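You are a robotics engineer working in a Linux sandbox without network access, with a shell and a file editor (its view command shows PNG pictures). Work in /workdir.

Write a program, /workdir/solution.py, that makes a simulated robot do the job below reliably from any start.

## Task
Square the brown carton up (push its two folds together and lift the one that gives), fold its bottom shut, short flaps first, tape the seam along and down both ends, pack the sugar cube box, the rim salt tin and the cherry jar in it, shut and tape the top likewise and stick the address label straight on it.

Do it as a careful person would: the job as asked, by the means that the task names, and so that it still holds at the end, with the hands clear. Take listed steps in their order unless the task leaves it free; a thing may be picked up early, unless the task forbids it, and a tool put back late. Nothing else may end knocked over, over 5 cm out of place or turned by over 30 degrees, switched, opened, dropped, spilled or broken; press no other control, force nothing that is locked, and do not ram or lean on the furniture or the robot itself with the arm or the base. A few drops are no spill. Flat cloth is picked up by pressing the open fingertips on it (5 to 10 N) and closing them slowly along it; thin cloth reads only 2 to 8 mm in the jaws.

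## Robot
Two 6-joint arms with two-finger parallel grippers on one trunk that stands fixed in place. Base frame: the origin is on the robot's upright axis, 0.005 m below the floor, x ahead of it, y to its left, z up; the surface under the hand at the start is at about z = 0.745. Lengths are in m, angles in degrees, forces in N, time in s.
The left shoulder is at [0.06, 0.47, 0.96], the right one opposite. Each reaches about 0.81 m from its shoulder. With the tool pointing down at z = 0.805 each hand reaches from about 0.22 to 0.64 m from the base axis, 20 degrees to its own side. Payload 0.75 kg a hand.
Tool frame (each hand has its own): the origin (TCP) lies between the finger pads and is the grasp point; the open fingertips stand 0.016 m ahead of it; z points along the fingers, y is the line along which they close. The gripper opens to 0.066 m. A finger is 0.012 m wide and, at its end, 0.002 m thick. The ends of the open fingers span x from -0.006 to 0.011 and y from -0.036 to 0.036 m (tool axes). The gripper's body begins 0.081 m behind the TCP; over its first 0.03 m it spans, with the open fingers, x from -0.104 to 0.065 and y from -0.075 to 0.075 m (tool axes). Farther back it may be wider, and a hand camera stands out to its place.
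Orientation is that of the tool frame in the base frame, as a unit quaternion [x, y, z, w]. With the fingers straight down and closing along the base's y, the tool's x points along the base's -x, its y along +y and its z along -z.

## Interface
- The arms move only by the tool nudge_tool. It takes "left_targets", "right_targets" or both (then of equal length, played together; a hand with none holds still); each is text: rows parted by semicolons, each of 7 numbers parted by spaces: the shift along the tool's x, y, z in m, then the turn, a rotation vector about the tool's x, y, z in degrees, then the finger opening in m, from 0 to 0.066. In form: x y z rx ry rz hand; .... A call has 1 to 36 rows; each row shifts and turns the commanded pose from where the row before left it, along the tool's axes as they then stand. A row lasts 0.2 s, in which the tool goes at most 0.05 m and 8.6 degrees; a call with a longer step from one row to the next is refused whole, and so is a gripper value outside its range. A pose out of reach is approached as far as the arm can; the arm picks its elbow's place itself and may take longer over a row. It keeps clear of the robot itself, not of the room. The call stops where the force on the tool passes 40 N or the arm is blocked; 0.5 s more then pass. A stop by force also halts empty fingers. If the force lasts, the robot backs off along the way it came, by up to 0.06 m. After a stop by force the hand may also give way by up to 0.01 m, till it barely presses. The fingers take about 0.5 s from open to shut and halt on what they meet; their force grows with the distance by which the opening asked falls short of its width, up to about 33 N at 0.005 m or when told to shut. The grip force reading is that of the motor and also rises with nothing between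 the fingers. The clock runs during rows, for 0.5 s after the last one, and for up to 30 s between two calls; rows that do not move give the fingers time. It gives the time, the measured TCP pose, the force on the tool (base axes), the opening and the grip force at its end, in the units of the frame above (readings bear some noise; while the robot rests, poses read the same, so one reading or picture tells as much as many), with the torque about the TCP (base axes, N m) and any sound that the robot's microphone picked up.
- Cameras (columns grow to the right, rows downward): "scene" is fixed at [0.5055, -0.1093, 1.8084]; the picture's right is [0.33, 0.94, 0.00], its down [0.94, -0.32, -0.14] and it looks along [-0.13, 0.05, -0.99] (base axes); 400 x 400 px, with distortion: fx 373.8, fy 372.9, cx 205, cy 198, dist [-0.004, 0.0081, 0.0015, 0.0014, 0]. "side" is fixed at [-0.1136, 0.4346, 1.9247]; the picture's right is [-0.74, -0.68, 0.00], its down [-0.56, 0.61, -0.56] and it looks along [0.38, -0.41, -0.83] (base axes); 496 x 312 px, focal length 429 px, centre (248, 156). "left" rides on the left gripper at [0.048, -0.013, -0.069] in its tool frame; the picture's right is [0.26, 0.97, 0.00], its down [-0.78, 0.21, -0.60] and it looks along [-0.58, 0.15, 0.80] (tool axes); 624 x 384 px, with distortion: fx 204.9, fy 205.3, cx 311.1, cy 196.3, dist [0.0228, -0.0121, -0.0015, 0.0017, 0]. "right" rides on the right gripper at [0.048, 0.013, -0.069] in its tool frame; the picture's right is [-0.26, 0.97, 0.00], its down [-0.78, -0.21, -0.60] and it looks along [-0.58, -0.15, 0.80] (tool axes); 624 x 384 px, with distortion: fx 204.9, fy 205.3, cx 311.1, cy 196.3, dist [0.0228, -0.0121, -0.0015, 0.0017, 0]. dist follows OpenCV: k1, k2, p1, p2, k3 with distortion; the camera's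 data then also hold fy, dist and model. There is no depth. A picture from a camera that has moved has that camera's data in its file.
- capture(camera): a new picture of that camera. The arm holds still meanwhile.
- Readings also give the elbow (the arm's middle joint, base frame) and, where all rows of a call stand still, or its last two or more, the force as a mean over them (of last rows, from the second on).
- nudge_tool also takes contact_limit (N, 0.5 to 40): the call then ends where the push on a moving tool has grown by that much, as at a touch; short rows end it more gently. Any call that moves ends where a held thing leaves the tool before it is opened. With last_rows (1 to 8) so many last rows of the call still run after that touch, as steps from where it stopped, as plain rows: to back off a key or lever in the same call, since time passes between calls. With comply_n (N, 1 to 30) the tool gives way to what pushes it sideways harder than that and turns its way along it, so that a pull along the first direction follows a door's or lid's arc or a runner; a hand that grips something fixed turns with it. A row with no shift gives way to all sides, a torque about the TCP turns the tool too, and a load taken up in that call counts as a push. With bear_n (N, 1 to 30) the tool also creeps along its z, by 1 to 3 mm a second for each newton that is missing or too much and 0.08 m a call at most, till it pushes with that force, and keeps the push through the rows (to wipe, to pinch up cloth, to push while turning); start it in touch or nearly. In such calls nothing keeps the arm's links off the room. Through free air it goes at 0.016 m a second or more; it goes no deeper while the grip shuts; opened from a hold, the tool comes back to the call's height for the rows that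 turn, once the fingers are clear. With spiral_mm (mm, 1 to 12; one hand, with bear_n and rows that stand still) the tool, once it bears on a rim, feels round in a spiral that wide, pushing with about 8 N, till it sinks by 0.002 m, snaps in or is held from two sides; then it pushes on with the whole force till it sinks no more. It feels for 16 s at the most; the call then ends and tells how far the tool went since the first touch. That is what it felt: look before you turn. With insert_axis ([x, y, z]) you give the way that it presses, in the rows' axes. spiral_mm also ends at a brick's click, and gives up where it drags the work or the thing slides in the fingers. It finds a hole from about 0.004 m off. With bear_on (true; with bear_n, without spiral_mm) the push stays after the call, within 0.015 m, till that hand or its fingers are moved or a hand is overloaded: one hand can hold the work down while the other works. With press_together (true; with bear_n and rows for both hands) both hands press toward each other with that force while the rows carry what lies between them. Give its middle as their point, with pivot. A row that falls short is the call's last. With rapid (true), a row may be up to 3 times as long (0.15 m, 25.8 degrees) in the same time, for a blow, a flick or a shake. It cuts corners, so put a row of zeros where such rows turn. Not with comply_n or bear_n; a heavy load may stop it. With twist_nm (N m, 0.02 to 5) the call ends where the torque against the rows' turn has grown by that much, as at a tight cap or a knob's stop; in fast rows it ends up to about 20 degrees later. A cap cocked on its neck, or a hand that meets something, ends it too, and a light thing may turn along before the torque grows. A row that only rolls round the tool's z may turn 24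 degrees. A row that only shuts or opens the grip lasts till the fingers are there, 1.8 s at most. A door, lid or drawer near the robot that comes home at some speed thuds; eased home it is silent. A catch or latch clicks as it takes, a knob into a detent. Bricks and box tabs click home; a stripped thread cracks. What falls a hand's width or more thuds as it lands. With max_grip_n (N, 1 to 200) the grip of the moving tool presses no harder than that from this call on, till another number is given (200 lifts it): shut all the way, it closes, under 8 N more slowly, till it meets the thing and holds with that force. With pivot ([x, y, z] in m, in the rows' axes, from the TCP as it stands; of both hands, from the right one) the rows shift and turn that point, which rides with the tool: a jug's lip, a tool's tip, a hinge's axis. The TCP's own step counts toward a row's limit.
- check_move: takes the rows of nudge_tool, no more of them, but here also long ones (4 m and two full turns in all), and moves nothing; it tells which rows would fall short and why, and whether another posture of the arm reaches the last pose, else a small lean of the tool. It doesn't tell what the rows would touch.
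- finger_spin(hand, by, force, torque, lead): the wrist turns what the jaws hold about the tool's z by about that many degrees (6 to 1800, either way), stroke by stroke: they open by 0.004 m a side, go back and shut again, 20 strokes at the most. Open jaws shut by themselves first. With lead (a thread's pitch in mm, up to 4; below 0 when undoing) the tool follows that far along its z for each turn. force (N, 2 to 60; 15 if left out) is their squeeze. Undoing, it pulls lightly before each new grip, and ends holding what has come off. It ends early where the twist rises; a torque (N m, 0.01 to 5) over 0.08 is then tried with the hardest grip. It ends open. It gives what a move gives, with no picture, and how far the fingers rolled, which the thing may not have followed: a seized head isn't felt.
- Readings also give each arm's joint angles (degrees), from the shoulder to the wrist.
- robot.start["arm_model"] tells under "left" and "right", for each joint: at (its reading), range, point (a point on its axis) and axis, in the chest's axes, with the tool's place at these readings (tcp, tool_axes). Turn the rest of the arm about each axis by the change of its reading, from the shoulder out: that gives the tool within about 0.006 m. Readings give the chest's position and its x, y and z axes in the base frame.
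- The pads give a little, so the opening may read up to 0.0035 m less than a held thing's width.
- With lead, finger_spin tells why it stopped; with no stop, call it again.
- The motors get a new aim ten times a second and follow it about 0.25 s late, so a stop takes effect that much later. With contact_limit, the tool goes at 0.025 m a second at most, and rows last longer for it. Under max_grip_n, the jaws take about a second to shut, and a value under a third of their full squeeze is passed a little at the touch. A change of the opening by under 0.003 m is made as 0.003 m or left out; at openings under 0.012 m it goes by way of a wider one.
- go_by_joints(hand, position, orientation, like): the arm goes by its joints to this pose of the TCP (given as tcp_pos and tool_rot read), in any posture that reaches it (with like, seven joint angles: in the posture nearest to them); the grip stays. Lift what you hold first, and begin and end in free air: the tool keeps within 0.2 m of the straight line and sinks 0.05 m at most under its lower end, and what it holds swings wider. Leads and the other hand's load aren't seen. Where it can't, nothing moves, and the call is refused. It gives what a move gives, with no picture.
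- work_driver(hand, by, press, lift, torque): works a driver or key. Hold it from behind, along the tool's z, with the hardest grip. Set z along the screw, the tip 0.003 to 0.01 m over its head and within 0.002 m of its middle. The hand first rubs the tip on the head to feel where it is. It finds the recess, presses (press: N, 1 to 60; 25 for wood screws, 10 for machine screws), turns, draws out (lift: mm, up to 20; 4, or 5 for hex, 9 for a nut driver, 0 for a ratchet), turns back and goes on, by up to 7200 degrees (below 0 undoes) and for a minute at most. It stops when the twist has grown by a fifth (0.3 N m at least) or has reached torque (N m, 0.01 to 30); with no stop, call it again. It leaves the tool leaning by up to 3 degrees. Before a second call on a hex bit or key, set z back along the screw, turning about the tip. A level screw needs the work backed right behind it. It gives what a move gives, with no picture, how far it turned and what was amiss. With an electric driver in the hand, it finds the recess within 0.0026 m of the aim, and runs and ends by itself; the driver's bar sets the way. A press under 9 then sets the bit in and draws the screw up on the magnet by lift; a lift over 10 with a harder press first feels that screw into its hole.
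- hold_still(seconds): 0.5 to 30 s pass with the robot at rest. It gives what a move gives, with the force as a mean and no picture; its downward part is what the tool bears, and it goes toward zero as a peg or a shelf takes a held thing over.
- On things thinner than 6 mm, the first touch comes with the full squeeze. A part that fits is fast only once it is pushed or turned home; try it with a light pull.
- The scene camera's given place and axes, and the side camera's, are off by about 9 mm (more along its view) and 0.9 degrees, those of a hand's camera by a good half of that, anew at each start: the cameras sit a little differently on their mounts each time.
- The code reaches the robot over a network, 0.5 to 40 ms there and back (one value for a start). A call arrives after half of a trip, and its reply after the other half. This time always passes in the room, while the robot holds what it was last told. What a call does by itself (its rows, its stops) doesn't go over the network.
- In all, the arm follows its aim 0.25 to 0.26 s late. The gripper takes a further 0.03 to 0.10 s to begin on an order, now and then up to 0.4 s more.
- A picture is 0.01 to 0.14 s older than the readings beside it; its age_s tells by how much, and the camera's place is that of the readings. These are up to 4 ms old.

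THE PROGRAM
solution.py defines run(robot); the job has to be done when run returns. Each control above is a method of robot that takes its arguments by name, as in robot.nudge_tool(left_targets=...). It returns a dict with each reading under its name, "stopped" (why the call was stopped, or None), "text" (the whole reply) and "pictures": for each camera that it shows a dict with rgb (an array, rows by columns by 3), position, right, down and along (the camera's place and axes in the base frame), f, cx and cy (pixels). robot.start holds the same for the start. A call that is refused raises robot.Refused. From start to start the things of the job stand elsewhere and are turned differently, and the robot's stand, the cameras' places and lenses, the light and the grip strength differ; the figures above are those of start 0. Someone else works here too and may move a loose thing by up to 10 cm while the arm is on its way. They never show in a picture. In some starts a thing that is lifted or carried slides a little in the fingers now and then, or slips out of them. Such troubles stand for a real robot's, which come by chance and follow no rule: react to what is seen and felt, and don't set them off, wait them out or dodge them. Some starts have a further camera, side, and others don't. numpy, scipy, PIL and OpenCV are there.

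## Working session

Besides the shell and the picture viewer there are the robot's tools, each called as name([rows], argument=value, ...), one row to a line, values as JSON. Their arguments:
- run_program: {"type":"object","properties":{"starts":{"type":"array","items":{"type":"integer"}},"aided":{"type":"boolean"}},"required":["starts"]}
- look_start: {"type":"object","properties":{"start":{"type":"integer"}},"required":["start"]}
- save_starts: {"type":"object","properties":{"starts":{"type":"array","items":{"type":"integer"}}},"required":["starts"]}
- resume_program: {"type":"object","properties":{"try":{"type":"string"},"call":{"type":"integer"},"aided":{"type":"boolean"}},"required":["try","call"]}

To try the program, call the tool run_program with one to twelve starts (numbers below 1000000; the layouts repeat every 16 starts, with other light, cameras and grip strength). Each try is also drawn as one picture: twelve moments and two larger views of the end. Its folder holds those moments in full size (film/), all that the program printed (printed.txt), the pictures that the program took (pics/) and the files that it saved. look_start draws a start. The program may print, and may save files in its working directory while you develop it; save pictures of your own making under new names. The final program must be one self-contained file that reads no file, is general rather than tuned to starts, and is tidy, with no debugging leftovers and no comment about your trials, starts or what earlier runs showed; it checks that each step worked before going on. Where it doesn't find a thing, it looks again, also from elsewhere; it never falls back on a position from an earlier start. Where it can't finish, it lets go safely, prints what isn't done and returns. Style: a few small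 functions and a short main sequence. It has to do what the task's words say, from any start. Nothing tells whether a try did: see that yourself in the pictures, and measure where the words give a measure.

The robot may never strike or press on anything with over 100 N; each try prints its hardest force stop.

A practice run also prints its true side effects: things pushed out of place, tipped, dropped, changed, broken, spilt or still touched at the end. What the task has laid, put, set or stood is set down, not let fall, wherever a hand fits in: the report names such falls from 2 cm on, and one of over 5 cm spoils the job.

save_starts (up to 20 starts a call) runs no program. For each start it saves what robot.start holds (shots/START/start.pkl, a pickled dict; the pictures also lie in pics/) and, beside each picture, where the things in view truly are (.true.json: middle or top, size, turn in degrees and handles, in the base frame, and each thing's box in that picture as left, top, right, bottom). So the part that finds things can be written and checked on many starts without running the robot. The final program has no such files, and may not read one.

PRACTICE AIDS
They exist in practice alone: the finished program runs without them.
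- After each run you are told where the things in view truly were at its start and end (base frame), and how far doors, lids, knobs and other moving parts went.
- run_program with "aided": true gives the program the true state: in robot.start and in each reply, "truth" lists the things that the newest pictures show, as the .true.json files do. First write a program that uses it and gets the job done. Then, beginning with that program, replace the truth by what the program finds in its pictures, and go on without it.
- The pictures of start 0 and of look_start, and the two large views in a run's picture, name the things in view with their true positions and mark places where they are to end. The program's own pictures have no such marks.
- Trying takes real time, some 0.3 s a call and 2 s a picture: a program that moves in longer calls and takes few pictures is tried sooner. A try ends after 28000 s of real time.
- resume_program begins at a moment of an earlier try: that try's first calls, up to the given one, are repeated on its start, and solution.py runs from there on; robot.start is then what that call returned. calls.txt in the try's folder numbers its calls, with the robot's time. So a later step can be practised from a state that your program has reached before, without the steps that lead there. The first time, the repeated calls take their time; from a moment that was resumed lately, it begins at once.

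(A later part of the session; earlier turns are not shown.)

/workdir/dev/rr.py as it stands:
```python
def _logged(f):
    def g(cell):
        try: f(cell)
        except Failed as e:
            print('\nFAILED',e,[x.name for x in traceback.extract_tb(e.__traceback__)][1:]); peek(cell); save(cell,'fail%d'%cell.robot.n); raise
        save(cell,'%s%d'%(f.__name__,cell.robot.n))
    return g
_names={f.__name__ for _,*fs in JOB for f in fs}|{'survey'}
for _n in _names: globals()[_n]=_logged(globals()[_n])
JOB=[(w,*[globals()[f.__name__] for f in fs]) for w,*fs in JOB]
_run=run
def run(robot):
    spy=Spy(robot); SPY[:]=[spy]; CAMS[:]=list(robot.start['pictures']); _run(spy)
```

```bash
cd /workdir; wc -l src/*.py dev/hooks.py dev/rr.py dev/off.py; cat src/10_core.py
```

```text
  415 src/10_core.py
  169 src/20_view.py
   95 src/22_things.py
   60 src/25_eyes.py
  167 src/28_cell.py
  104 src/30_plan.py
  225 src/40_carton.py
  139 src/45_flaps.py
  122 src/50_tape.py
  147 src/60_pack.py
   56 src/70_label.py
   36 src/90_main.py
  162 dev/hooks.py
   13 dev/rr.py
  107 dev/off.py
 2017 total
"""Erects a flat carton, tapes its bottom, packs three goods, tapes its top and labels it."""
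import contextlib
import copy
import itertools
from functools import cached_property

import cv2
import numpy as np
from numpy.lib.stride_tricks import sliding_window_view
from scipy.optimize import least_squares
from scipy.spatial.transform import Rotation

X, Y, Z = np.eye(3)
OPEN = 0.066
CLEAR = 1.16


class Failed(Exception):
    """A step did not work."""


class Cramped(Failed):
    """A motion was not begun, for lack of room."""


def require(condition, complaint):
    if not condition:
        raise Failed(complaint)


# ---------------------------------------------------------------- geometry

def unit(v):
    return np.asarray(v, float) / np.linalg.norm(v)


def shift(x=0.0, y=0.0, z=0.0):
    pose = np.eye(4)
    pose[:3, 3] = x, y, z
    return pose


def turn(axis, degrees, about=(0.0, 0.0, 0.0)):
    pose = np.eye(4)
    pose[:3, :3] = cv2.Rodrigues(unit(axis) * np.radians(degrees))[0]
    pose[:3, 3] = about - pose[:3, :3] @ about
    return pose


def twist(six):
    """The pose given by a shift and a rotation vector."""
    pose = shift(*six[:3])
    pose[:3, :3] = cv2.Rodrigues(np.array(six[3:], float))[0]
    return pose


def place(x, y, z, yaw):
    return shift(x, y, z) @ turn(Z, yaw)


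def inverse(pose):
    return np.linalg.inv(pose)


def apply(pose, points):
    return np.asarray(points, float) @ pose[:3, :3].T + pose[:3, 3]


def rotvec(pose):
    return Rotation.from_matrix(pose[:3, :3]).as_rotvec()


def yaw_of(pose):
    return np.degrees(np.arctan2(pose[1, 0], pose[0, 0]))


def wrap(degrees, period=360.0):
    return (degrees + period / 2) % period - period / 2


def heading(yaw, dip=0.0):
    """Unit vector with this bearing that points so many degrees below level."""
    yaw, dip = np.radians([yaw, dip])
    return np.array([np.cos(yaw) * np.cos(dip), np.sin(yaw) * np.cos(dip), -np.sin(dip)])


def tool(point, yaw, dip, roll=0.0):
    """Tool pose whose fingers point along heading(yaw, dip); at roll 0 they close level."""
    return shift(*point) @ turn(Z, yaw) @ turn(Y, 90 + dip) @ turn(Z, roll)


def tips(point, yaw, dip, roll=0.0):
    """As tool, but the point is where the fingertips end."""
    return tool(point, yaw, dip, roll) @ shift(z=-0.016)


def between(a, b, share):
    pose = a @ twist(np.r_[0, 0, 0, rotvec(inverse(a) @ b) * share])
    pose[:3, 3] = a[:3, 3] + share * (b[:3, 3] - a[:3, 3])
    return pose


def alike(pose, other):
    """A level pose, turned half round if that brings it nearer to another."""
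    return pose @ turn(Z, 180 * (pose[:3, 0] @ other[:3, 0] < 0))


def apart(a, b):
    """Distance and angle between two poses."""
    step = inverse(a) @ b
    return np.linalg.norm(step[:3, 3]), np.degrees(np.linalg.norm(rotvec(step)))


def divide(starts, routes, step, degrees):
    """Cuts routes of equal length into the same number of short straight steps."""
    fine = [[] for _ in routes]
    for goals in zip(*routes):
        count = 1 + int(max(max(np.divide(apart(a, b), (step, degrees))) for a, b in zip(starts, goals)))
        for poses, a, b in zip(fine, starts, goals):
            poses += [between(a, b, (i + 1) / count) for i in range(count)]
        starts = goals
    return fine


def grid(*axes):
    return np.stack(np.meshgrid(*axes, indexing="ij"), -1).reshape(-1, len(axes))


def around(pose, xs, ys, yaws=(0,)):
    """Poses shifted and turned from a pose in all these ways, the nearest first."""
    changes = sorted(grid(xs, ys, yaws), key=lambda change: np.linalg.norm(change * (1, 1, 0.003)))
    return [shift(x, y) @ turn(Z, yaw, pose[:3, 3]) @ pose for x, y, yaw in changes]


def span(reach, pitch):
    return np.arange(-reach, reach + pitch / 2, pitch)


# ---------------------------------------------------------------- arms

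UPPER_ARM, FOREARM, HAND = np.array([0.05955, 0.0, 0.3]), 0.3, 0.1997
JOINT_LOW = np.radians([-170, -98, 12, -171, -101, -171])
JOINT_HIGH = np.radians([170, 69.5, 161, 171, 122, 171])
PUSHING_ELBOW = np.radians(52)
FRICTION = np.radians([0.17, 1.12, 0.55, 0.2, 0.25, 0.2])
SAG = np.radians([0, 0.2, 0.125, 0.8, 0.45, 0])
STIFFNESS = np.array([160.0, 230.0, 400.0, 72.0, 110.0, 20.0])
FINGER_BALLS = np.array([(side * x, radius, z, radius) for side in (-1, 1) for x, z, radius in
                         ((0.005, 0.014, 0.002), (0.007, -0.004, 0.005), (0.01, -0.024, 0.009), (0.017, -0.054, 0.014))])
HAND_BALLS = [(x, y, -0.09, 0.015) for x in (-0.01, 0.01) for y in (-0.06, -0.03, 0.03, 0.06)] + [
    (0.054, -0.013, -0.084, 0.015), (0.054, 0.013, -0.084, 0.015), (-0.085, 0, -0.117, 0.03),
    (-0.005, 0, -0.125, 0.033), (-0.005, 0, -0.165, 0.033), (0, 0, -0.2, 0.035)]
NO_LOAD = 0.0, np.zeros((1, 4))


def spin(axis, angle):
    c, s = np.cos(angle), np.sin(angle)
    return np.array([[[1, 0, 0], [0, c, -s], [0, s, c]],
                     [[c, 0, s], [0, 1, 0], [-s, 0, c]],
                     [[c, -s, 0], [s, c, 0], [0, 0, 1]]][axis])


class Arm:
    """Kinematics and servo model of one arm. Joint angles are true ones: reading plus offset.

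    Its load is a mass and balls (x, y, z, radius) in the tool's frame, the first at the centre of gravity."""

    def __init__(self, side, start):
        self.side = side
        self.signs = np.array([-1, 1, 1, -1, 1, -1]) if side == "left" else np.ones(6)
        self.shoulder = np.add(start["chest position"], start["arm_model"][side]["point"][1])
        self.offset = np.zeros(6)
        self.load, self.held, self.taken = NO_LOAD, None, None
        self.grip = OPEN
        self.read(start)
        self.restart()

    def read(self, reply):
        self.reading = np.radians(np.delete(reply[self.side + "_joint angles"], 2)) * self.signs
        self.width = reply[self.side + "_grip_width"]
        self.force = np.array(reply[self.side + "_wrist_force"])

    def restart(self):
        self.sent, self.goal = self.fk(self.reading), self.reading.copy()
        self.drift, self.push = np.zeros(6), np.zeros(3)

    @property
    def q(self):
        return self.goal + self.offset

    @property
    def aim(self):
        return self.fk(self.q)

    @property
    def pose(self):
        return self.fk(self.reading + self.offset)

    @property
    def lost_load(self):
        return self.load is not NO_LOAD and self.width < self.grip + 0.005

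    def chain(self, q):
        """Tool pose, a point on each joint's axis, and the axes."""
        waist = spin(2, q[0])
        elbow = self.shoulder + waist @ spin(1, q[1]) @ UPPER_ARM
        fore = waist @ spin(1, q[1] + q[2] - np.pi / 2)
        wrist = elbow + FOREARM * fore[:, 0]
        hand = fore @ spin(0, q[3]) @ spin(1, q[4])
        pose = shift(*(wrist + HAND * hand[:, 0]))
        pose[:3, :3] = hand @ spin(0, q[5]) @ spin(1, np.pi / 2)
        points = np.array([self.shoulder, self.shoulder, elbow, wrist, wrist, wrist])
        return pose, points, np.array([Z, waist[:, 1], waist[:, 1], fore[:, 0], hand[:, 1], hand[:, 0]])

    def fk(self, q):
        return self.chain(q)[0]

    def balls(self, q):
        """Balls that fill the forearm, the hand and its load."""
        pose, points, _ = self.chain(q)
        finger = FINGER_BALLS + (0, self.grip / 2, 0, 0)
        balls = np.vstack([finger, finger * (1, -1, 1, 1), HAND_BALLS, self.load[1]])
        forearm = np.linspace(points[3], points[2], 8)[1:5]
        return np.r_[np.c_[apply(pose, balls[:, :3]), balls[:, 3]], np.c_[forearm, [0.028] * 4]]

    def leeway(self, path):
        """About how far the hand could stray from a path before a joint reached its end or the wrist came straight."""
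        q = np.array(path) - self.offset
        bend = np.min(q[:, 4] * np.sign(q[0, 4])) - 0.06
        return min(0.2 * np.min([q - JOINT_LOW, JOINT_HIGH - q]), 0.2 * bend, 1 - np.cos((q[:, 2].min() - JOINT_LOW[2]) / 2))

    def postures(self, pose):
        """The joint angles that give a pose, with the wrist bent either way."""
        wrist = pose[:3, 3] - HAND * pose[:3, 2] - self.shoulder
        out, span, upper = np.hypot(*wrist[:2]), np.linalg.norm(wrist), np.linalg.norm(UPPER_ARM)
        if not 0.1 < span < upper + FOREARM:
            return []
        lean = np.arctan2(out, wrist[2]) - np.arccos((upper ** 2 + span ** 2 - FOREARM ** 2) / (2 * upper * span))
        a, b = np.arctan2(wrist[1], wrist[0]), lean - np.arctan2(UPPER_ARM[0], UPPER_ARM[2])
        c = (np.arctan2(out - upper * np.sin(lean), wrist[2] - upper * np.cos(lean)) - b) % (2 * np.pi)
        m = (spin(2, a) @ spin(1, b + c - np.pi / 2)).T @ pose[:3, :3] @ spin(1, -np.pi / 2)
        both = np.array([[a, b, c, np.arctan2(s * m[1, 0], -s * m[2, 0]), s * np.arccos(np.clip(m[0, 0], -1, 1)),
                          np.arctan2(s * m[0, 1], s * m[0, 2])] for s in (1, -1)])
        return [q for q in both if np.all((q - self.offset > JOINT_LOW) & (q - self.offset < JOINT_HIGH))]

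    def ik(self, pose, near=None):
        """The posture for a pose that continues from `near`; None if there is none."""
        near = self.q if near is None else near
        return next((q for q in self.postures(pose) if abs(q[3] - near[3]) < np.pi / 2 and abs(q[5] - near[5]) < 2), None)

    def follows(self, q, route):
        """Whether the arm can go along the whole route from posture q."""
        for pose in divide([self.fk(q)], [route], 0.05, 12)[0]:
            q = self.ik(pose, q)
            if q is None:
                return False
        return True

    def entry(self, route):
        """The nearest posture from which the whole route can be followed."""
        for q in sorted(self.postures(route[0]), key=lambda q: np.abs(q - self.q).sum()):
            if self.follows(q, route):
                return q
        raise Failed("the %s arm does not reach" % self.side)

    def climb(self, q, height):
        """Postures that take the hand from q straight up to a height, with the wrist held stiff."""
        path = [q]
        for _ in range(25):
            pose, points, axes = self.chain(path[-1])
            rise = min(height - min(pose[2, 3], points[3, 2]), 0.035)
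            if rise < 0.005:
                break
            rates = np.cross(axes[:3], pose[:3, 3] - points[:3])
            change = np.linalg.solve(rates @ rates.T + 0.001 * np.eye(3), rates @ Z * rise)
            path.append(np.clip(path[-1] + np.r_[change, 0, 0, 0], JOINT_LOW + self.offset, JOINT_HIGH + self.offset))
        return path

    def order(self, q):
        """The pose to command so that the joints come to rest at q despite friction and weight."""
        pose, points, axes = self.chain(q)
        elbow, wrist = points[2], points[3]
        links = [(0.79, 0.25 * self.shoulder + 0.75 * elbow, 2), (0.73, 0.38 * elbow + 0.62 * wrist, 3),
                 (0.67, apply(pose, [-0.01, 0, -0.114]), 6)]

        def torque(mass, centre, joints=6):
            return 9.81 * mass * np.sum(np.cross(points - centre, Z) * axes, 1) * (np.arange(6) < joints)

        self.drift = np.clip(self.drift + (q - self.q) / np.radians(0.1), -1, 1)
        self.goal = q - self.offset
        strain = torque(self.load[0], apply(pose, self.load[1][0, :3])) - np.cross(axes, pose[:3, 3] - points) @ self.push
        sag = SAG * sum(torque(*link) for link in links) + strain / STIFFNESS
        return self.fk(np.minimum(self.goal + self.drift * FRICTION - sag, JOINT_HIGH + 0.007))

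    def rows(self, order, count):
        """Rows of nudge_tool that take the commanded pose to `order`."""
        start, rows = self.sent, []
        for i in range(count):
            step = inverse(self.sent) @ between(start, order, (i + 1) / count)
            rows.append(" ".join("%.6f" % v for v in (*step[:3, 3], *np.degrees(rotvec(step)), self.grip)))
            self.sent = self.sent @ step
        return rows


class Rig:
    """Both arms, moved in true base coordinates."""

    def __init__(self, robot):
        self.robot = robot
        self.arms = self.left, self.right = Arm("left", robot.start), Arm("right", robot.start)

    def note(self, reply):
        for arm in self.arms:
            arm.read(reply)
        return reply

    def wait(self):
        self.note(self.robot.hold_still(seconds=0.5))

    def send(self, paths, **options):
        """Has the robot run joint paths together. False if it stops short."""
        rows = {arm: [] for arm in paths}
        for i in range(max(map(len, paths.values()))):
            goals = {arm: path[min(i, len(path) - 1)] for arm, path in paths.items()}
            swing = max(np.abs(q - arm.q).max() for arm, q in goals.items()) / np.radians(10)
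            orders = {arm: arm.order(q) for arm, q in goals.items()}
            count = 1 + int(max(swing, *(max(np.divide(apart(arm.sent, orders[arm]), (0.049, 8.5))) for arm in paths)))
            for arm in paths:
                rows[arm] += arm.rows(orders[arm], count)
        for i in range(0, max(map(len, rows.values())), 36):
            targets = {arm.side + "_targets": ";".join(rows[arm][i:i + 36]) for arm in paths}
            reply = self.note(self.robot.nudge_tool(**targets, **options))
            if reply["stopped"] or "out of reach" in reply["text"]:
                return False
        return True

    def play(self, paths, **options):
        """Runs joint paths together. After a stop, which the joints' friction alone can cause, it goes on from there."""
        for _ in range(3):
            if self.send(paths, **options):
                return
            for arm in self.arms:
                self.resync(arm)
            require(not any(arm.lost_load for arm in paths), "something has slipped out of the fingers")
            done = max(np.argmin(np.abs(np.subtract(path, arm.q)).sum(1)) for arm, path in paths.items())
            paths = {arm: path[min(done, len(path) - 1):] for arm, path in paths.items()}
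        raise Failed("a move was cut short")

    def jump(self, arm, q):
        """Lets the robot find its own way to a posture. False if it finds none."""
        before = arm.goal, arm.drift
        pose = arm.order(q)
        try:
            self.note(self.robot.go_by_joints(hand=arm.side, position=pose[:3, 3].tolist(),
                                              orientation=Rotation.from_matrix(pose[:3, :3]).as_quat().tolist(),
                                              like=np.insert(np.degrees(arm.goal) * arm.signs, 2, 0).tolist()))
        except self.robot.Refused:
            arm.goal, arm.drift = before
            return False
        arm.sent = pose
        return True

    def resync(self, arm):
        """Makes the commanded pose known, where the arm now stands."""
        push = arm.push
        arm.restart()
        self.jump(arm, arm.q)
        if push.any():
            arm.push = push
            self.send({arm: [arm.q]})

    def trace(self, routes, step, degrees):
        """Joint paths that take each tool along straight lines through its list of poses."""
        paths = {arm: [arm.q] for arm in routes}
        for arm, poses in zip(routes, divide([arm.aim for arm in routes], list(routes.values()), step, degrees)):
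            for pose in poses:
                paths[arm].append(arm.ik(pose, paths[arm][-1]))
                if paths[arm][-1] is None:
                    raise Failed("the %s arm does not reach" % arm.side)
        return {arm: path[1:] + path[-1:] for arm, path in paths.items()}

    def move(self, routes, step=0.01, degrees=5.0):
        self.play(self.trace(routes, step, degrees))

    def swing(self, goals, degrees=6.0):
        """Takes each arm to its joint angles by turning all joints evenly."""
        count = 1 + int(max(np.abs(q - arm.q).max() for arm, q in goals.items()) / np.radians(degrees))
        self.play({arm: [*np.linspace(arm.q, q, count + 1)[1:], q] for arm, q in goals.items()})

    def rise(self, *arms, height=CLEAR):
        self.play({arm: arm.climb(arm.q, height) for arm in arms})

    def park(self, arm):
        """Takes a hand out of the other's way."""
        self.rise(arm)
        self.swing({arm: arm.q * (0, 1, 1, 1, 1, 1)})

    def enter(self, routes, height=CLEAR):
        """Brings each hand from above to the first pose of its route, in a posture that suits all of it."""
        goals = {arm: arm.entry(route) for arm, route in routes.items()}
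        self.rise(*routes, height=height)
        descents = {arm: arm.climb(q, height)[::-1] for arm, q in goals.items()}
        for arm, path in descents.items():
            if path[0][4] * arm.q[4] > 0.05 or not self.jump(arm, path[0]):
                self.swing({arm: path[0]})
        self.play(descents)

    def jaws(self, arm, width, force=200):
        arm.grip = width
        self.play({arm: [arm.q] * 3}, max_grip_n=force)

    def bear(self, arm, newtons):
        """Has a hand press down where it stands, until told otherwise."""
        for arm.push in np.linspace(arm.push, -newtons * Z, 3)[1:]:
            self.move({arm: [arm.aim]})
```

```bash
cd /workdir; cat src/22_things.py src/28_cell.py
```

```text
# ---------------------------------------------------------------- the things of the job

LONG, WIDE, SHUT, UNFOLDED = 0.124, 0.089, 0.0585, 0.142
FLAT = np.array([(side * x, y, z) for side in (-1, 1) for x, y, z in (
    (0.141, 0.118, 0), (0.141, 0.118, 0.004), (0.137, 0.118, 0.007), (0.141, -0.052, 0.012),
    (0.141, -0.288, 0.013), (0.137, -0.288, 0.007), (0.141, -0.119, 0))])


class Thing:
    """Something on the table: its looks, the boxes that hold it, and its level pose once that is known."""

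    def __init__(self, name, marks, boxes, pitch, yaws=ROUND):
        self.name, self.marks, self.boxes, self.pitch, self.yaws = name, marks, np.array(boxes), pitch, np.array(yaws)
        self.pose = None

    @property
    def points(self):
        return np.vstack([grid(*np.linspace(*box, 4).T) for box in self.boxes])

    def at(self, pose):
        """The same thing, imagined elsewhere."""
        other = copy.copy(self)
        other.pose = pose
        return other

    def grown(self):
        return Thing(self.name, None, self.boxes + [[-0.008], [0.008]], None).at(self.pose)

    def spot(self, views, near, reach, least=0.3):
        """Looks for the thing within some reach of a point of the table. False if the views do not show it there."""
        steps = span(reach, self.pitch)
        pose, score = search(views, self.marks, near[2], near[0] + steps, near[1] + steps, self.yaws)
        if score > least:
            self.pose = pose if self.pose is None else alike(pose, self.pose)
        return score > least


class Carton(Thing):
    """The squared carton. In its own frame x runs along the seams and z toward the flaps that are next to shut;
    its ends lie `below` and `above` its middle, and it is rolled about x."""

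    def __init__(self, pose, roll, below, above):
        self.roll, self.ends, self.skew = roll, (below, above), 0.0
        own = np.r_[grid((-LONG, LONG), (-0.084, 0.084), (0.004 - below, above - 0.004)), grid((-0.119, 0.119), (-WIDE, WIDE), (-below, above))]
        self.stance = shift(z=-apply(turn(X, roll), own)[:, 2].min()) @ turn(X, roll)
        self.corners, self.shear = apply(self.stance, own), np.outer(own[:, 1], X)
        super().__init__("carton", None, [[self.corners.min(0), self.corners.max(0)]], None)
        self.pose = pose

    @property
    def frame(self):
        return self.pose @ self.stance


def known_things():
    drawings = [(u, v, 0) for v, row in ((0.225, (-0.14, -0.043, 0.055, 0.153)), (0.135, (-0.143, -0.045, 0.055)), (0.062, (-0.085, 0.103)))
                for u in row]
    board = shift(-0.0965) @ turn(Y, -62) @ turn(Z, -90)
    text, handle = line(-0.027, 0.027, 0.0085, 0.034), line(-0.145, -0.04, -0.019, 0.045)
    things = {
        "flat": Thing("flat carton", [(*border(-0.142, 0.142, -0.29, 0.12, 0, gap), WARM, 0.25) for gap in (0.045, 0.02)],
                      [[(-0.142, -0.29, 0), (0.142, 0.12, 0.013)]], 0.02, range(-48, 49, 8)),
        "sugar": Thing("sugar cube box",
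                       [(text, text + 0.011 * Y, RED, 0.12), (text, text - 0.011 * Y, RED, 0.12),
                        (line(-0.04, 0.04, -0.005, 0.034), line(-0.04, 0.04, -0.0105, 0.034), BRIGHT, 0.15),
                        (*border(-0.045, 0.045, -0.025, 0.025, 0.034, 0.003), None, 0.15)],
                       [[(-0.045, -0.025, 0), (0.045, 0.025, 0.034)]], 0.007, range(0, 360, 15)),
        "tin": Thing("rim salt tin",
                     [(arc(0.027, 0.017, 50), arc(0.045, 0, 80), GREEN, 0.25), (arc(0.027, 0.017, 50), arc(0.005, 0.034, 50), GREEN, 0.25),
                      (arc(0.0265, 0.026, 65), arc(0.023, 0.034, 70), GREEN, 0.2), (arc(0.026, 0.009, 65), arc(0.03, 0.001, 75), GREEN, 0.2),
                      (ring(0.024, 0.034), ring(0.029, 0.034), None, 0.2)],
                     [[(-0.027, -0.027, 0), (0.027, 0.027, 0.034)]], 0.008),
        "jar": Thing("cherry jar",
                     [(ring(0.008, 0.06), ring(0.042, 0.06), YELLOW, 0.5), (ring(0.016, 0.06), ring(0.034, 0.055), YELLOW, 0.5),
                      (ring(0.0205, 0.06), ring(0.0275, 0.056), YELLOW, 0.5)],
                     [[(-0.025, -0.025, 0), (0.025, 0.025, 0.06)]], 0.008),
        "feeder": Thing("label feeder",
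                        [(grid([-0.005, 0.02, 0.04], [-0.027, 0.027], [0.075]), grid([-0.005, 0.02, 0.04], [-0.049, 0.049], [0.075]), BRIGHT, 0.8),
                         (grid([0.04], [-0.027, 0, 0.027], [0.075]), grid([0.071], [-0.045, 0, 0.045], [0.075]), BRIGHT, 0.8),
                         (*border(-0.057, 0.057, -0.038, 0.038, 0.075, 0.003), BRIGHT, 0.7)],
                        [[(-0.033, -0.06, 0), (0.085, 0.06, 0.075)], [(-0.057, -0.038, 0.07), (0, 0.038, 0.075)]], 0.01, range(-90, 91, 10)),
        "gun": Thing("tape gun",
                     [(ring(0.018, 0.054, 0.036, 0.008), ring(0.075, 0.054, 0.036, 0.008), RED, 0.35),
                      (np.r_[handle, handle], np.r_[handle - 0.035 * Y, handle + 0.035 * Y], RED, 0.35),
                      (ring(0.033, 0.054, 0.036, 0.008), ring(0.042, 0.054, 0.036, 0.008), RED - YELLOW, 0.5),
                      (np.r_[handle - 0.007 * Y, handle + 0.007 * Y], np.r_[handle - 0.015 * Y, handle + 0.015 * Y], None, 0.4)],
                     [[(-0.154, -0.03, 0), (-0.02, -0.008, 0.045)], [(-0.022, -0.047, 0), (0.088, 0.063, 0.058)],
                      [(0.07, -0.063, 0), (0.154, 0.01, 0.058)]], 0.015, range(-90, 91, 8)),
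        "leaflet": Thing("leaflet", [(apply(board, drawings), apply(board @ shift(*off), drawings), WARM, 0.3)
                                     for off in ((-0.045, 0.04), (0.045, -0.045), (0.05, 0.03), (-0.05, -0.035))],
                         [[(-0.0965 + 0.0235 * i, -0.21, 0), (0.0965, 0.21, 0.0442 * (i + 1))] for i in range(6)], 0.02, range(-40, 41, 8))}
    things["flat"].corners, things["flat"].shear = FLAT, 0 * FLAT
    return things


class Cell(Rig):
    """The robot with its cameras and what it knows of its table."""

    def __init__(self, robot):
        super().__init__(robot)
        self.cameras = {arm: Camera(arm.side if arm else "scene", robot.start, arm) for arm in (*self.arms, None)}
        self.things = known_things()
        self.carton = self.things.pop("flat")
        self.table = self.gun_home = self.views = None

    def besides(self, *things):
        return [thing for thing in (self.carton, *self.things.values()) if thing not in things]

    def leave(self, room):
        """Tells a rehearsal of a margin."""

    def fill(self, points):
        """Tells a rehearsal that something will pass through these points."""

    def avoid(self, arm, thing):
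        """Tells a rehearsal that a hand should now be clear of a thing which it touches at other times."""

    def stand(self, points):
        """Tells a rehearsal that these points need the table under them."""

    def holds(self, arm, low, high, name):
        require(low < arm.width < high, "the hand does not hold the " + name)

    def put_back(self, arm):
        """Sets a hand's load down where it was taken."""
        self.enter({arm: [shift(z=0.09) @ arm.taken, arm.taken]})
        self.move({arm: [arm.taken]}, step=0.006)
        arm.load = NO_LOAD
        self.jaws(arm, min(arm.width + 0.024, OPEN))
        self.move({arm: [shift(z=0.1) @ arm.taken]}, step=0.02)

    def let_go(self, *arms):
        """Frees hands after a step that went wrong, as far as they can move."""
        for arm in arms:
            arm.push = np.zeros(3)
            with contextlib.suppress(Failed):
                if arm.load is not NO_LOAD and not arm.lost_load:
                    self.put_back(arm)
                arm.load = NO_LOAD
                self.jaws(arm, max(arm.grip, 0.02))
                self.move({arm: [shift(z=0.01) @ arm.aim @ shift(z=-0.03)]})
            with contextlib.suppress(Failed):
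                self.park(arm)

    def feel(self, steps, count, give):
        """Moves hands on by small steps until something holds them back by `give`."""
        least = np.inf
        for _ in range(count):
            self.move({arm: [shift(*step) @ arm.aim] for arm, step in steps.items()})
            lag = sum((arm.aim - arm.pose)[:3, 3] @ unit(step) for arm, step in steps.items())
            least = min(least, lag)
            if lag > least + give:
                return
        raise Failed("the fingers met nothing")

    def touch_table(self, arm):
        """Corrects an arm's height by touching the table."""
        lever = np.linalg.norm((arm.aim[:3, 3] - arm.shoulder)[:2])
        self.feel({arm: -0.004 * lever * Z}, 20, 0.007 * lever)
        corners = apply(arm.pose, grid((-0.006, 0.006), (-arm.grip / 2, arm.grip / 2), [0.016]))
        error = corners[:, 2].min() - self.carton.pose[2, 3]
        require(error < 0.006, "the fingers do not get down to the table")
        arm.shoulder, arm.sent, arm.goal = arm.shoulder - error * Z, shift(z=-error) @ arm.sent, arm.reading

    def look(self, *arms):
        self.wait()
        return [self.cameras[arm].look(self.robot) for arm in arms]

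    def watch(self, arms, point, distance, swerve=0):
        """Turns empty hands toward a point from some distance."""
        self.rise(*arms)
        for arm in arms:
            arm.grip = OPEN
        self.enter({arm: [viewpoint(arm, point, distance, swerve)] for arm in arms})

    def find(self, thing, views, near, reach, arms):
        """Finds a thing in some views, and looks again from elsewhere while they do not show it."""
        swerves = [-25, 25, 0]
        while not (views and thing.spot(views, near, reach)):
            require(swerves, "the %s is not to be seen" % thing.name)
            self.watch(arms, near, 0.36, swerves.pop())
            views += self.look(*arms, None)

    def confirm(self, arm, thing):
        """Takes a last look at a thing under the hand. Fails, after finding it anew, if it has been moved."""
        before = thing.pose
        seen = thing.spot(self.look(arm), before[:3, 3], 0.03, 0.42)
        if not seen:
            self.find(thing, [], before[:3, 3], 0.2, [arm])
        require(seen and np.all(np.less(apart(before, thing.pose), (0.018, 12))), "the %s has been moved" % thing.name)

    def locate(self, *shapes, arms=None):
        """Finds the carton near where it should be, in the one of these shapes that fits best."""
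        arms, views = arms or self.arms, []
        for swerve in (0, 25, -25):
            self.watch(arms, apply(shapes[0].pose, 0.06 * Z), 0.37, swerve)
            views += self.look(*arms, None)
            fits = [fit_carton(views, shape) for shape in shapes]
            best = np.argmax([hits for *_, hits in fits])
            if fits[best][2] > 50:
                self.carton, self.views = shapes[best], views
                self.carton.pose, self.carton.skew, _ = fits[best]
                return self.carton
        raise Failed("the carton is not to be seen")

    def shows(self, marks):
        """Whether the carton had these marks on it when it was last located."""
        (x, y, z), steps = self.carton.frame[:3, 3], span(0.008, 0.004)
        return search(self.views, marks, z, x + steps, y + steps, [yaw_of(self.carton.pose)])[1] > 0.4


def viewpoint(arm, point, distance, swerve):
    """A pose within easy reach in which the hand points at a point."""
    bearing = np.degrees(np.arctan2(*(point - arm.shoulder)[1::-1])) + swerve
    for dip in (62, 52, 72, 44, 82, 36, 92):
        pose = tool(point, bearing, dip) @ shift(0.12 * distance, 0, -distance)
        if any(arm.leeway([q]) > 0.01 and (arm.chain(q)[1][3] - arm.shoulder) @ heading(bearing) > 0.1 for q in arm.postures(pose)):
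            break
    return pose


def fit_carton(views, carton):
    """The carton's pose and skew in degrees as the views show it, and how many points of its outline agree."""
    poses = around(carton.pose, span(0.12, 0.015), span(0.12, 0.015), span(28, 7))
    corners, scores = np.array([apply(pose, carton.corners) for pose in poses]), np.zeros(len(poses))
    for view in views:
        mixes, _, normals = outline(view, corners[0])
        pixels = view.project(mixes @ corners)
        for gap in (0.008, 0.02):
            step = normals * gap * view.camera.focal / np.linalg.norm(mixes @ corners[0] - view.pose[:3, 3], axis=1)[:, None]
            inner, outer = (sample(view.figure, pixels + side * step) for side in (-1, 1))
            scores += np.nansum(inner - outer, 1) + np.nansum(np.minimum(inner - 0.7, 0), 1)
    rough = poses[np.argmax(scores)]

    def body(numbers):
        x, y, yaw, skew = numbers
        return apply(rough @ place(x, y, 0, yaw), carton.corners + np.radians(skew) * carton.shear)

    (x, y, yaw, skew), hits = fit_edges(views, body, np.array([0.02, 0.02, 8, 5]), (14, 8, 5, 4))
    return rough @ place(x, y, 0, yaw), skew, hits


def survey(cell):
    """Looks over the whole table, calibrates the robot and finds everything."""
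    for arm in cell.arms:
        cell.resync(arm)
    cell.rise(*cell.arms)
    views = []
    for i, pair in enumerate(SURVEY):
        cell.swing({arm: arm.postures(tool(view[:3], *view[3:]))[0] for arm, view in zip(cell.arms, pair)})
        views += cell.look(*cell.arms, *[None] * (i % 6 == 1))
    flat = cell.carton
    cell.find(flat, views, np.array([0.38, -0.16, 0.74]), 0.24, cell.arms)
    flat.pose = calibrate(views, flat.pose)
    for name, thing in cell.things.items():
        x, y = {"gun": (0.45, -0.58), "leaflet": (0.7, -0.25)}.get(name, (0.45, 0.18))
        cell.find(thing, views, np.array([x, y, flat.pose[2, 3]]), 0.32, [cell.left if y > 0 else cell.right])
    feet = [apply(thing.pose, thing.points * (0.8 if thing is flat else 1)) for thing in cell.besides()]
    cell.table = cv2.convexHull(np.vstack(feet)[:, :2].astype(np.float32))
    cell.gun_home = cell.things["gun"].pose
```

```bash
cd /workdir; cat src/30_plan.py src/90_main.py
```

```text
# ---------------------------------------------------------------- planning

AMPLE = 0.015
ROBOT_BASE = [(-0.3, -0.8, 0.78), (0.186, 0.8, 0.846)]


class Rehearsal(Rig):
    """Goes through motions in thought and keeps the least room that they leave. Fails where that gets too small."""

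    def __init__(self, cell, things, least):
        self.arms = self.left, self.right = [copy.copy(arm) for arm in cell.arms]
        self.cell, self.things, self.least, self.room = cell, things, least, AMPLE
        solids = [(np.eye(4), np.array(ROBOT_BASE))] + [(thing.pose, box) for thing in things for box in thing.boxes]
        self.frames = np.array([inverse(pose @ shift(*box.mean(0))) for pose, box in solids])
        self.halves = np.array([np.diff(box, axis=0) / 2 for _, box in solids])

    def leave(self, room):
        self.room = min(self.room, room)
        require(self.room > self.least, "there is no room")

    def also(self, motion, options, things=None):
        """Counts the room that a separate motion has at best."""
        self.leave(rehearse(self.cell, motion, options, self.things if things is None else things, self.least)[1])

    def fill(self, points, radii=0.0):
        out = np.abs(points @ self.frames[:, :3, :3].transpose(0, 2, 1) + self.frames[:, None, :3, 3]) - self.halves
        self.leave(np.min(np.linalg.norm(np.maximum(out, 0), axis=2) + np.minimum(out.max(2), 0) - radii))

    def avoid(self, arm, thing):
        other, balls = Rehearsal(self.cell, [thing], self.least), arm.balls(arm.q)
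        other.fill(balls[:, :3], balls[:, 3])
        self.leave(other.room)

    def stand(self, points):
        self.leave(AMPLE + min(cv2.pointPolygonTest(self.cell.table, (x, y), True) for x, y, _ in points) / 3)

    def look(self, *arms):
        return []

    def confirm(self, arm, thing):
        pass

    def holds(self, arm, low, high, name):
        pass

    def feel(self, steps, count, give):
        self.move({arm: [shift(*count / 3 * step) @ arm.aim] for arm, step in steps.items()})

    def touch_table(self, arm):
        self.move({arm: [shift(z=-0.012) @ arm.aim]})

    def trace(self, routes, step, degrees):
        paths = super().trace(routes, 0.03, 12)
        self.leave(min(arm.leeway([arm.q, *path]) for arm, path in paths.items()))
        return paths

    def play(self, paths, **options):
        for arm, path in paths.items():
            balls = np.vstack([arm.balls(q) for q in path])
            self.fill(balls[:, :3], balls[:, 3])
            self.jump(arm, path[-1])
        left, right = (arm.balls(arm.q) for arm in self.arms)
        self.leave(0.005 + np.min(np.linalg.norm(left[:, None, :3] - right[:, :3], axis=2) - left[:, 3:] - right[:, 3]))

    def jump(self, arm, q):
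        arm.goal = arm.reading = q - arm.offset
        return True

    def swing(self, goals, degrees=None):
        super().swing(goals, 15)


def rehearse(cell, motion, options, things, least=-0.004):
    """The best of the first options for a motion among some things, and the room it leaves. The less room, the more are tried."""
    best = None
    for i, option in enumerate(options):
        rehearsal = Rehearsal(cell, things, least)
        with contextlib.suppress(Failed):
            motion(rehearsal, *option)
            best, least = (option, rehearsal.room), rehearsal.room + 0.001
        if best and least >= 0.8 * AMPLE * 0.99 ** i:
            break
    if not best:
        raise Cramped("there is no room to " + motion.__name__.replace("_", " "))
    return best


def possible(cell, motion, options, things, least):
    try:
        return rehearse(cell, motion, options, things, least)[0]
    except Failed:
        return None


def choose(cell, motion, options, things, least=-0.004):
    return rehearse(cell, motion, options, things, least)[0]


def perform(cell, motion, options, things):
    option = choose(cell, motion, options, things)
    motion(cell, *option)
    return option


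# ---------------------------------------------------------------- the job

JOB = [("square the carton up", square_up),
       ("fold its bottom shut", stand_on_end, crease, place_for_taping, shut),
       ("tape the bottom", tape),
       ("pack the goods", turn_upright, pack_all),
       ("fold the top shut", crease, place_for_taping, shut),
       ("tape the top", tape),
       ("stick the label on", label),
       ("put the tape gun back", return_gun)]


def attempt(cell, step):
    """Tries a step up to five times, letting go and looking again in between."""
    for _ in range(4):
        with contextlib.suppress(Failed):
            return step(cell)
        arms = [cell.right] if step is tape else cell.arms[::-1]
        cell.let_go(*arms)
        cell.locate(cell.carton, arms=arms)
    step(cell)


def run(robot):
    cell, remaining = Cell(robot), list(JOB)
    try:
        survey(cell)
        while remaining:
            for step in remaining[0][1:]:
                attempt(cell, step)
            remaining.pop(0)
    except Failed as trouble:
        print("Stopped because %s. Not done: %s." % (trouble, ", ".join(words for words, *_ in remaining)))
    cell.let_go(cell.right, cell.left)
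```

```bash
cd /workdir; cat src/40_carton.py
```

```text
# ---------------------------------------------------------------- squaring and turning the carton

ACROSS, ASLANT = (-72, -82, -62, -92, -102), (-48, -56, -40, -64)


def at_left_fold(flat, dip, z, lean=0):
    return flat @ shift(0, 0.125, z) @ turn(Y, -lean) @ tips((0, 0, 0), -90, dip)


def at_left_wall(flat, angle):
    """The fingertips on their way up the left wall when that has risen by an angle, the far one leading at first."""
    height, dip, lead = (np.interp(angle, (52, 70, 90, 116), row) for row in ((0.014, 0.045, 0.078, 0.078), (77, 62, 45, 36), (1, 0.7, 0, 0)))
    point = (0.012, 0.119, 0.0035) + height * heading(-90, -angle) + 0.005 * heading(90, angle - 90)
    return flat @ shift(*point) @ turn(Y, -28 * lead) @ tips((0, 0, 0), -90, dip, 35 * lead) @ shift(y=-0.015)


def astride_fold(flat, angle, inward=0.0, swivel=80):
    """The open hand with one finger against the right fold and the other over the top wall, when the fold is open by an angle.

    While the carton is nearly flat the hand swivels, so that the finger's hard side pushes rather than its pad."""
    cos, sin = np.cos(np.radians(angle)), np.sin(np.radians(angle))
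    swivel = np.interp(angle, (25, 55), (swivel, 0))
    y = -0.12 - (0.17 - inward) * cos + min(0.002 - 0.0035 * sin, (0.01 * cos - 0.0035) / sin) - 0.0067 * np.sin(np.radians(swivel))
    return flat @ tips((0, y, max((0.17 - inward) * sin - 0.006, 0.003)), 90 - swivel, 78, 90) @ shift(y=OPEN / 2)


def meet_folds(rig, flat, gap, swivel, dip=77, lean=0):
    """Sets the left fingers down at a gap from the flat carton's left fold and pushes it nearly there.

    Gives the pose in which it would touch them."""
    left, right = rig.arms
    left.grip, right.grip = 0.03 - 0.0008 * lean, OPEN
    stops = [at_left_fold(flat @ shift(y=gap), dip, z, lean) for z in (0.03, 0.012, 0)]
    meets = [astride_fold(flat @ shift(0, y, z), 2, 0, swivel) for y, z in ((-0.014, 0.025), (-0.014, 0.006), (-0.014, 0), (gap - 0.009, 0))]
    rig.enter({left: stops, right: meets})
    rig.move({left: stops[1:2], right: meets[1:2]}, step=0.007)
    for arm in rig.arms:
        rig.touch_table(arm)
    rig.move({right: meets[2:]}, step=0.007)
    return flat @ shift(y=gap)


def slide_flat(rig, flat, end, gap, lean, dip, x):
    """Slides the flat carton over the table, held lightly by its folds."""
    left, right = rig.arms
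    rig.fill(apply(flat.pose @ shift(y=gap - 0.009 - AMPLE), flat.points[flat.points[:, 1] > 0]))
    start, end = meet_folds(rig, flat.pose @ shift(x), gap, 0, dip, lean), end @ shift(x)
    rig.feel({left: -0.001 * start[:3, 1], right: 0.001 * start[:3, 1]}, 14, 0.003)
    start = start @ shift(y=(inverse(start) @ (left.aim - at_left_fold(start, dip, 0, lean)))[1, 3])
    rig.move({left: [at_left_fold(end, 77, 0.0015)], right: [end @ inverse(start) @ right.aim]}, step=0.005, degrees=2)
    rig.move({right: [astride_fold(end, 4, -0.015, 0)]}, step=0.006)


def lift_fold(rig, flat):
    """Pushes the flat carton's folds together, ever harder, and lifts the right one till it gives."""
    left, right = rig.arms

    def reach(*stages):
        rig.move({right: [astride_fold(flat, *stage) for stage in stages]}, step=0.004)
        return np.linalg.norm(apply(left.pose, (0, 0, 0.016)) - apply(right.pose, (0, -OPEN / 2, 0.008)))

    width = reach((2, 0.012))
    for squeeze in (0.025, 0.033, 0.041):
        gave = width - reach((8, squeeze), (14, squeeze), (22, 0.014), (32, 0.009))
        peek(rig, "gave %.4f" % gave, *rig.arms)
        if gave > 0.005:
            return
    reach((3, 0.008), (3, -0.015))
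    raise Failed("the fold did not give")


def bend_past_square(rig, flat):
    """Leans the walls over as far as they go, so that they spring back to square."""
    left, right = rig.arms
    rig.fill(apply(flat @ shift(y=0.119) @ turn(X, 45), grid(span(UNFOLDED, 0.035), np.arange(0.02, 0.171, 0.025), [0])))
    rig.bear(right, 6)
    rig.move({left: [left.aim @ shift(z=-0.02), flat @ tips((0, 0.27, 0.2), -90, 40)]}, step=0.02)
    peek(rig, "alone", right)
    rig.move({right: [astride_fold(flat, angle) for angle in (120, 126, 132, 137, 137, 137)]}, step=0.008)
    peek(rig, "bent", right)
    right.push = np.zeros(3)
    rig.move({right: [astride_fold(flat @ shift(z=0.0004 * (135 - angle)), angle) for angle in range(135, 84, -10)]}, step=0.008)


def open_flat(rig, flat, x, away):
    """Opens the flat carton into a square tube, which slides `away` to the right meanwhile. Gives the tube's pose."""
    left, right = rig.arms
    flat = meet_folds(rig, flat @ shift(x), 0.009, 80)
    end = flat @ shift(y=-away)
    rig.fill(apply(flat @ shift(-x), grid((-UNFOLDED, UNFOLDED), np.linspace(-0.25, 0.05, 7), (0.01, 0.06, 0.11))))
    rig.stand(apply(end @ shift(-x), ring(0.07, 0, count=4)))
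    lift_fold(rig, flat)
    rig.move({left: [flat @ turn(Y, -lean, (-0.015, 0, 0)) @ at_left_fold(np.eye(4), 77, 0) for lean in (0, 28)],
              right: [astride_fold(flat, *stage) for stage in ((44, 0.006), (50, 0.005))]}, step=0.006, degrees=3.5)
    stages = [(between(flat, end, (angle - 52) / 64), angle) for angle in range(52, 117, 8)]
    rig.move({left: [at_left_wall(*stage) for stage in stages], right: [astride_fold(*stage) for stage in stages]}, step=0.007, degrees=3.5)
    peek(rig, "raised", *rig.arms)
    bend_past_square(rig, end)
    return end @ shift(-x) @ turn(Z, -90)


def lay_out(cell):
    """Brings the flat carton to where both hands have room to open it. Gives the way to open it there."""
    flat, things, aways = cell.carton, cell.besides(cell.carton), (0.03, 0.06, 0.09, 0.12)

    def holds(end):
        return itertools.product([flat], [end], (0.009, 0.035, 0.06, 0.09), (0, 15, 28), (77, 98), (0, -0.035, 0.035))

    def open_the_carton(rig, end, away):
        open_flat(rig, end, 0, away)
        rig.also(slide_flat, holds(end))

    for least in (0.006, 0.001, -0.003, -0.006):
        cell.locate(flat)
        way = possible(cell, open_flat, itertools.product([flat.pose], (0, -0.025, 0.025), aways), things, least)
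        if way:
            return way
        end, _ = make_room(cell, open_the_carton, itertools.product(work_places(flat, (5, 15, -5)), aways[1:3]))
        perform(cell, slide_flat, holds(end), things)
        flat.pose = end
    raise Failed("the flat carton does not slide")


def square_up(cell):
    """Opens the flat carton into a tube that lies on its side."""
    flat = cell.carton
    tube = cell.locate(Carton(open_flat(cell, *lay_out(cell)), 90, UNFOLDED, UNFOLDED), flat)
    require(tube is not flat and abs(tube.skew) < 15, "the carton did not open")


def carry(rig, holds, frames, grips, squeeze):
    """Presses the carton between the hands and takes it through some frames. `holds` gives the hands' routes at a gap from it."""
    left, right = rig.arms
    along = frames[0][:3, 0]
    left.grip, right.grip = grips
    rig.enter(holds(frames, 0.024))
    rig.move(holds(frames[:1], 0.007))
    rig.feel({left: 0.001 * along, right: -0.001 * along}, 20, squeeze)
    gap = (right.aim - holds(frames[:1], 0)[right][0])[:3, 3] @ along
    fingers(rig, "gap %.4f" % gap, *rig.arms)
    rig.move(holds(frames[1:], gap), step=0.007, degrees=4)
    fingers(rig, "carried", *rig.arms)
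    rig.move(holds(frames[-1:], 0.028), step=0.007)


def roll_over(rig, carton, goal, spot, high):
    """Lifts the carton between the fingertips, rolls it over and sets it down as `goal`.

    The end walls are held at a spot (y, z) of the carton. The right hand rolls it, and the left is only a pivot."""
    left, right = rig.arms
    rig.stand(apply(goal.pose, goal.corners * 0.6))
    stages = [(carton, 0), (carton, high), (carton.at(goal.pose), high),
              *((Carton(goal.pose, angle, *carton.ends), 0.018) for angle in np.linspace(carton.roll, goal.roll, 13)), (goal, -0.001)]
    frames = [shift(z=lift) @ stage.frame for stage, lift in stages]
    for frame in frames[1:]:
        rig.fill(apply(frame @ inverse(carton.stance), carton.points))

    def holds(frames, gap):
        half = np.array([LONG + gap, 0.0008 * carton.skew, 0])
        middle = np.r_[np.radians(carton.skew) * spot[0], spot]
        rolled = [frame @ tips(middle + half, 180, 0, 180) for frame in frames]
        return {left: [tips(apply(frame, middle - half), yaw_of(frame), 9) for frame in frames],
                right: [pose @ turn(Y, -8 * pose[2, 0], (0, 0, 0.016)) for pose in rolled]}

    carry(rig, holds, frames, *((0, 0.022), 0.0075) if SHUT in carton.ends else ((0, OPEN), 0.0065))


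def slide(rig, carton, end, dip, aslant):
    """Slides the standing carton over the table, held by its end walls, or by two corners once it is upright."""
    left, right = rig.arms
    route = [between(carton.pose, end, share) for share in np.linspace(0, 1, 5)]
    rig.stand(apply(end, carton.corners * 0.6))
    rig.fill(np.vstack([apply(pose, carton.points) for pose in route[1:]]))
    diagonal = turn(Z, -np.degrees(np.arctan2(WIDE, LONG)))

    def by_walls(frames, gap):
        return {left: [frame @ tips((-LONG - gap, 0, 0.03), 0, dip) for frame in frames],
                right: [frame @ tips((LONG + gap + 0.006, 0, 0.03), 0, 112) for frame in frames]}

    def by_corners(frames, gap):
        def astride(yaw, dip):
            return shift(-gap) @ inverse(diagonal) @ tips((-LONG, WIDE, 0.03) + OPEN / 2 * heading(yaw - 90), -yaw, dip)

        return {left: [frame @ astride(aslant, dip) for frame in frames], right: [frame @ turn(Z, 180) @ astride(aslant, 57 - aslant / 2) for frame in frames]}

    if carton.ends[0] == SHUT:
        carry(rig, by_corners, [pose @ carton.stance @ diagonal for pose in route], (OPEN, OPEN), 0.008)
    else:
        carry(rig, by_walls, [pose @ carton.stance for pose in route], (0, OPEN), 0.007)


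def work_places(carton, yaws):
    """Places for the carton between the two arms, the handiest first."""
    return around(place(0.38, -0.18, carton.pose[2, 3], yaws[0]), np.arange(-0.06, 0.13, 0.02), span(0.125, 0.025), np.subtract(yaws, yaws[0]))


def stand_on_end(cell):
    """Stands the tube up with its bottom flaps on top."""
    def stand_it_up(rig, carton, goal, *way):
        room_to_crease(rig, goal)
        roll_over(rig, carton, goal, *way)

    carton = cell.carton
    goals = [Carton(pose, 0, *carton.ends) for pose in work_places(carton, ACROSS)]
    way = make_room(cell, stand_it_up, itertools.product([carton], goals, [(0.012, 0.03)], (0.02, 0.09)))
    roll_over(cell, *way)
    require(cell.locate(way[1], carton) is way[1], "the carton did not roll over")


def turn_upright(cell):
    """Rolls the carton over onto its taped bottom."""
    def ways(carton):
        return [(carton, Carton(carton.pose, 180 * side, *carton.ends), (0.006 * side, -0.036), 0.02) for side in (1, -1)]

    def turn_it_over(rig, carton):
        room_to_crease(rig, Carton(carton.pose, 0, SHUT, UNFOLDED))
        rig.also(roll_over, ways(carton))

    carton = bring_carton(cell, ACROSS, turn_it_over)
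    perform(cell, roll_over, ways(carton), cell.besides(carton))
    cell.locate(carton)
    require(not cell.shows(TAPED), "the carton did not roll over")
    cell.carton = Carton(carton.pose, 0, SHUT, UNFOLDED)
```

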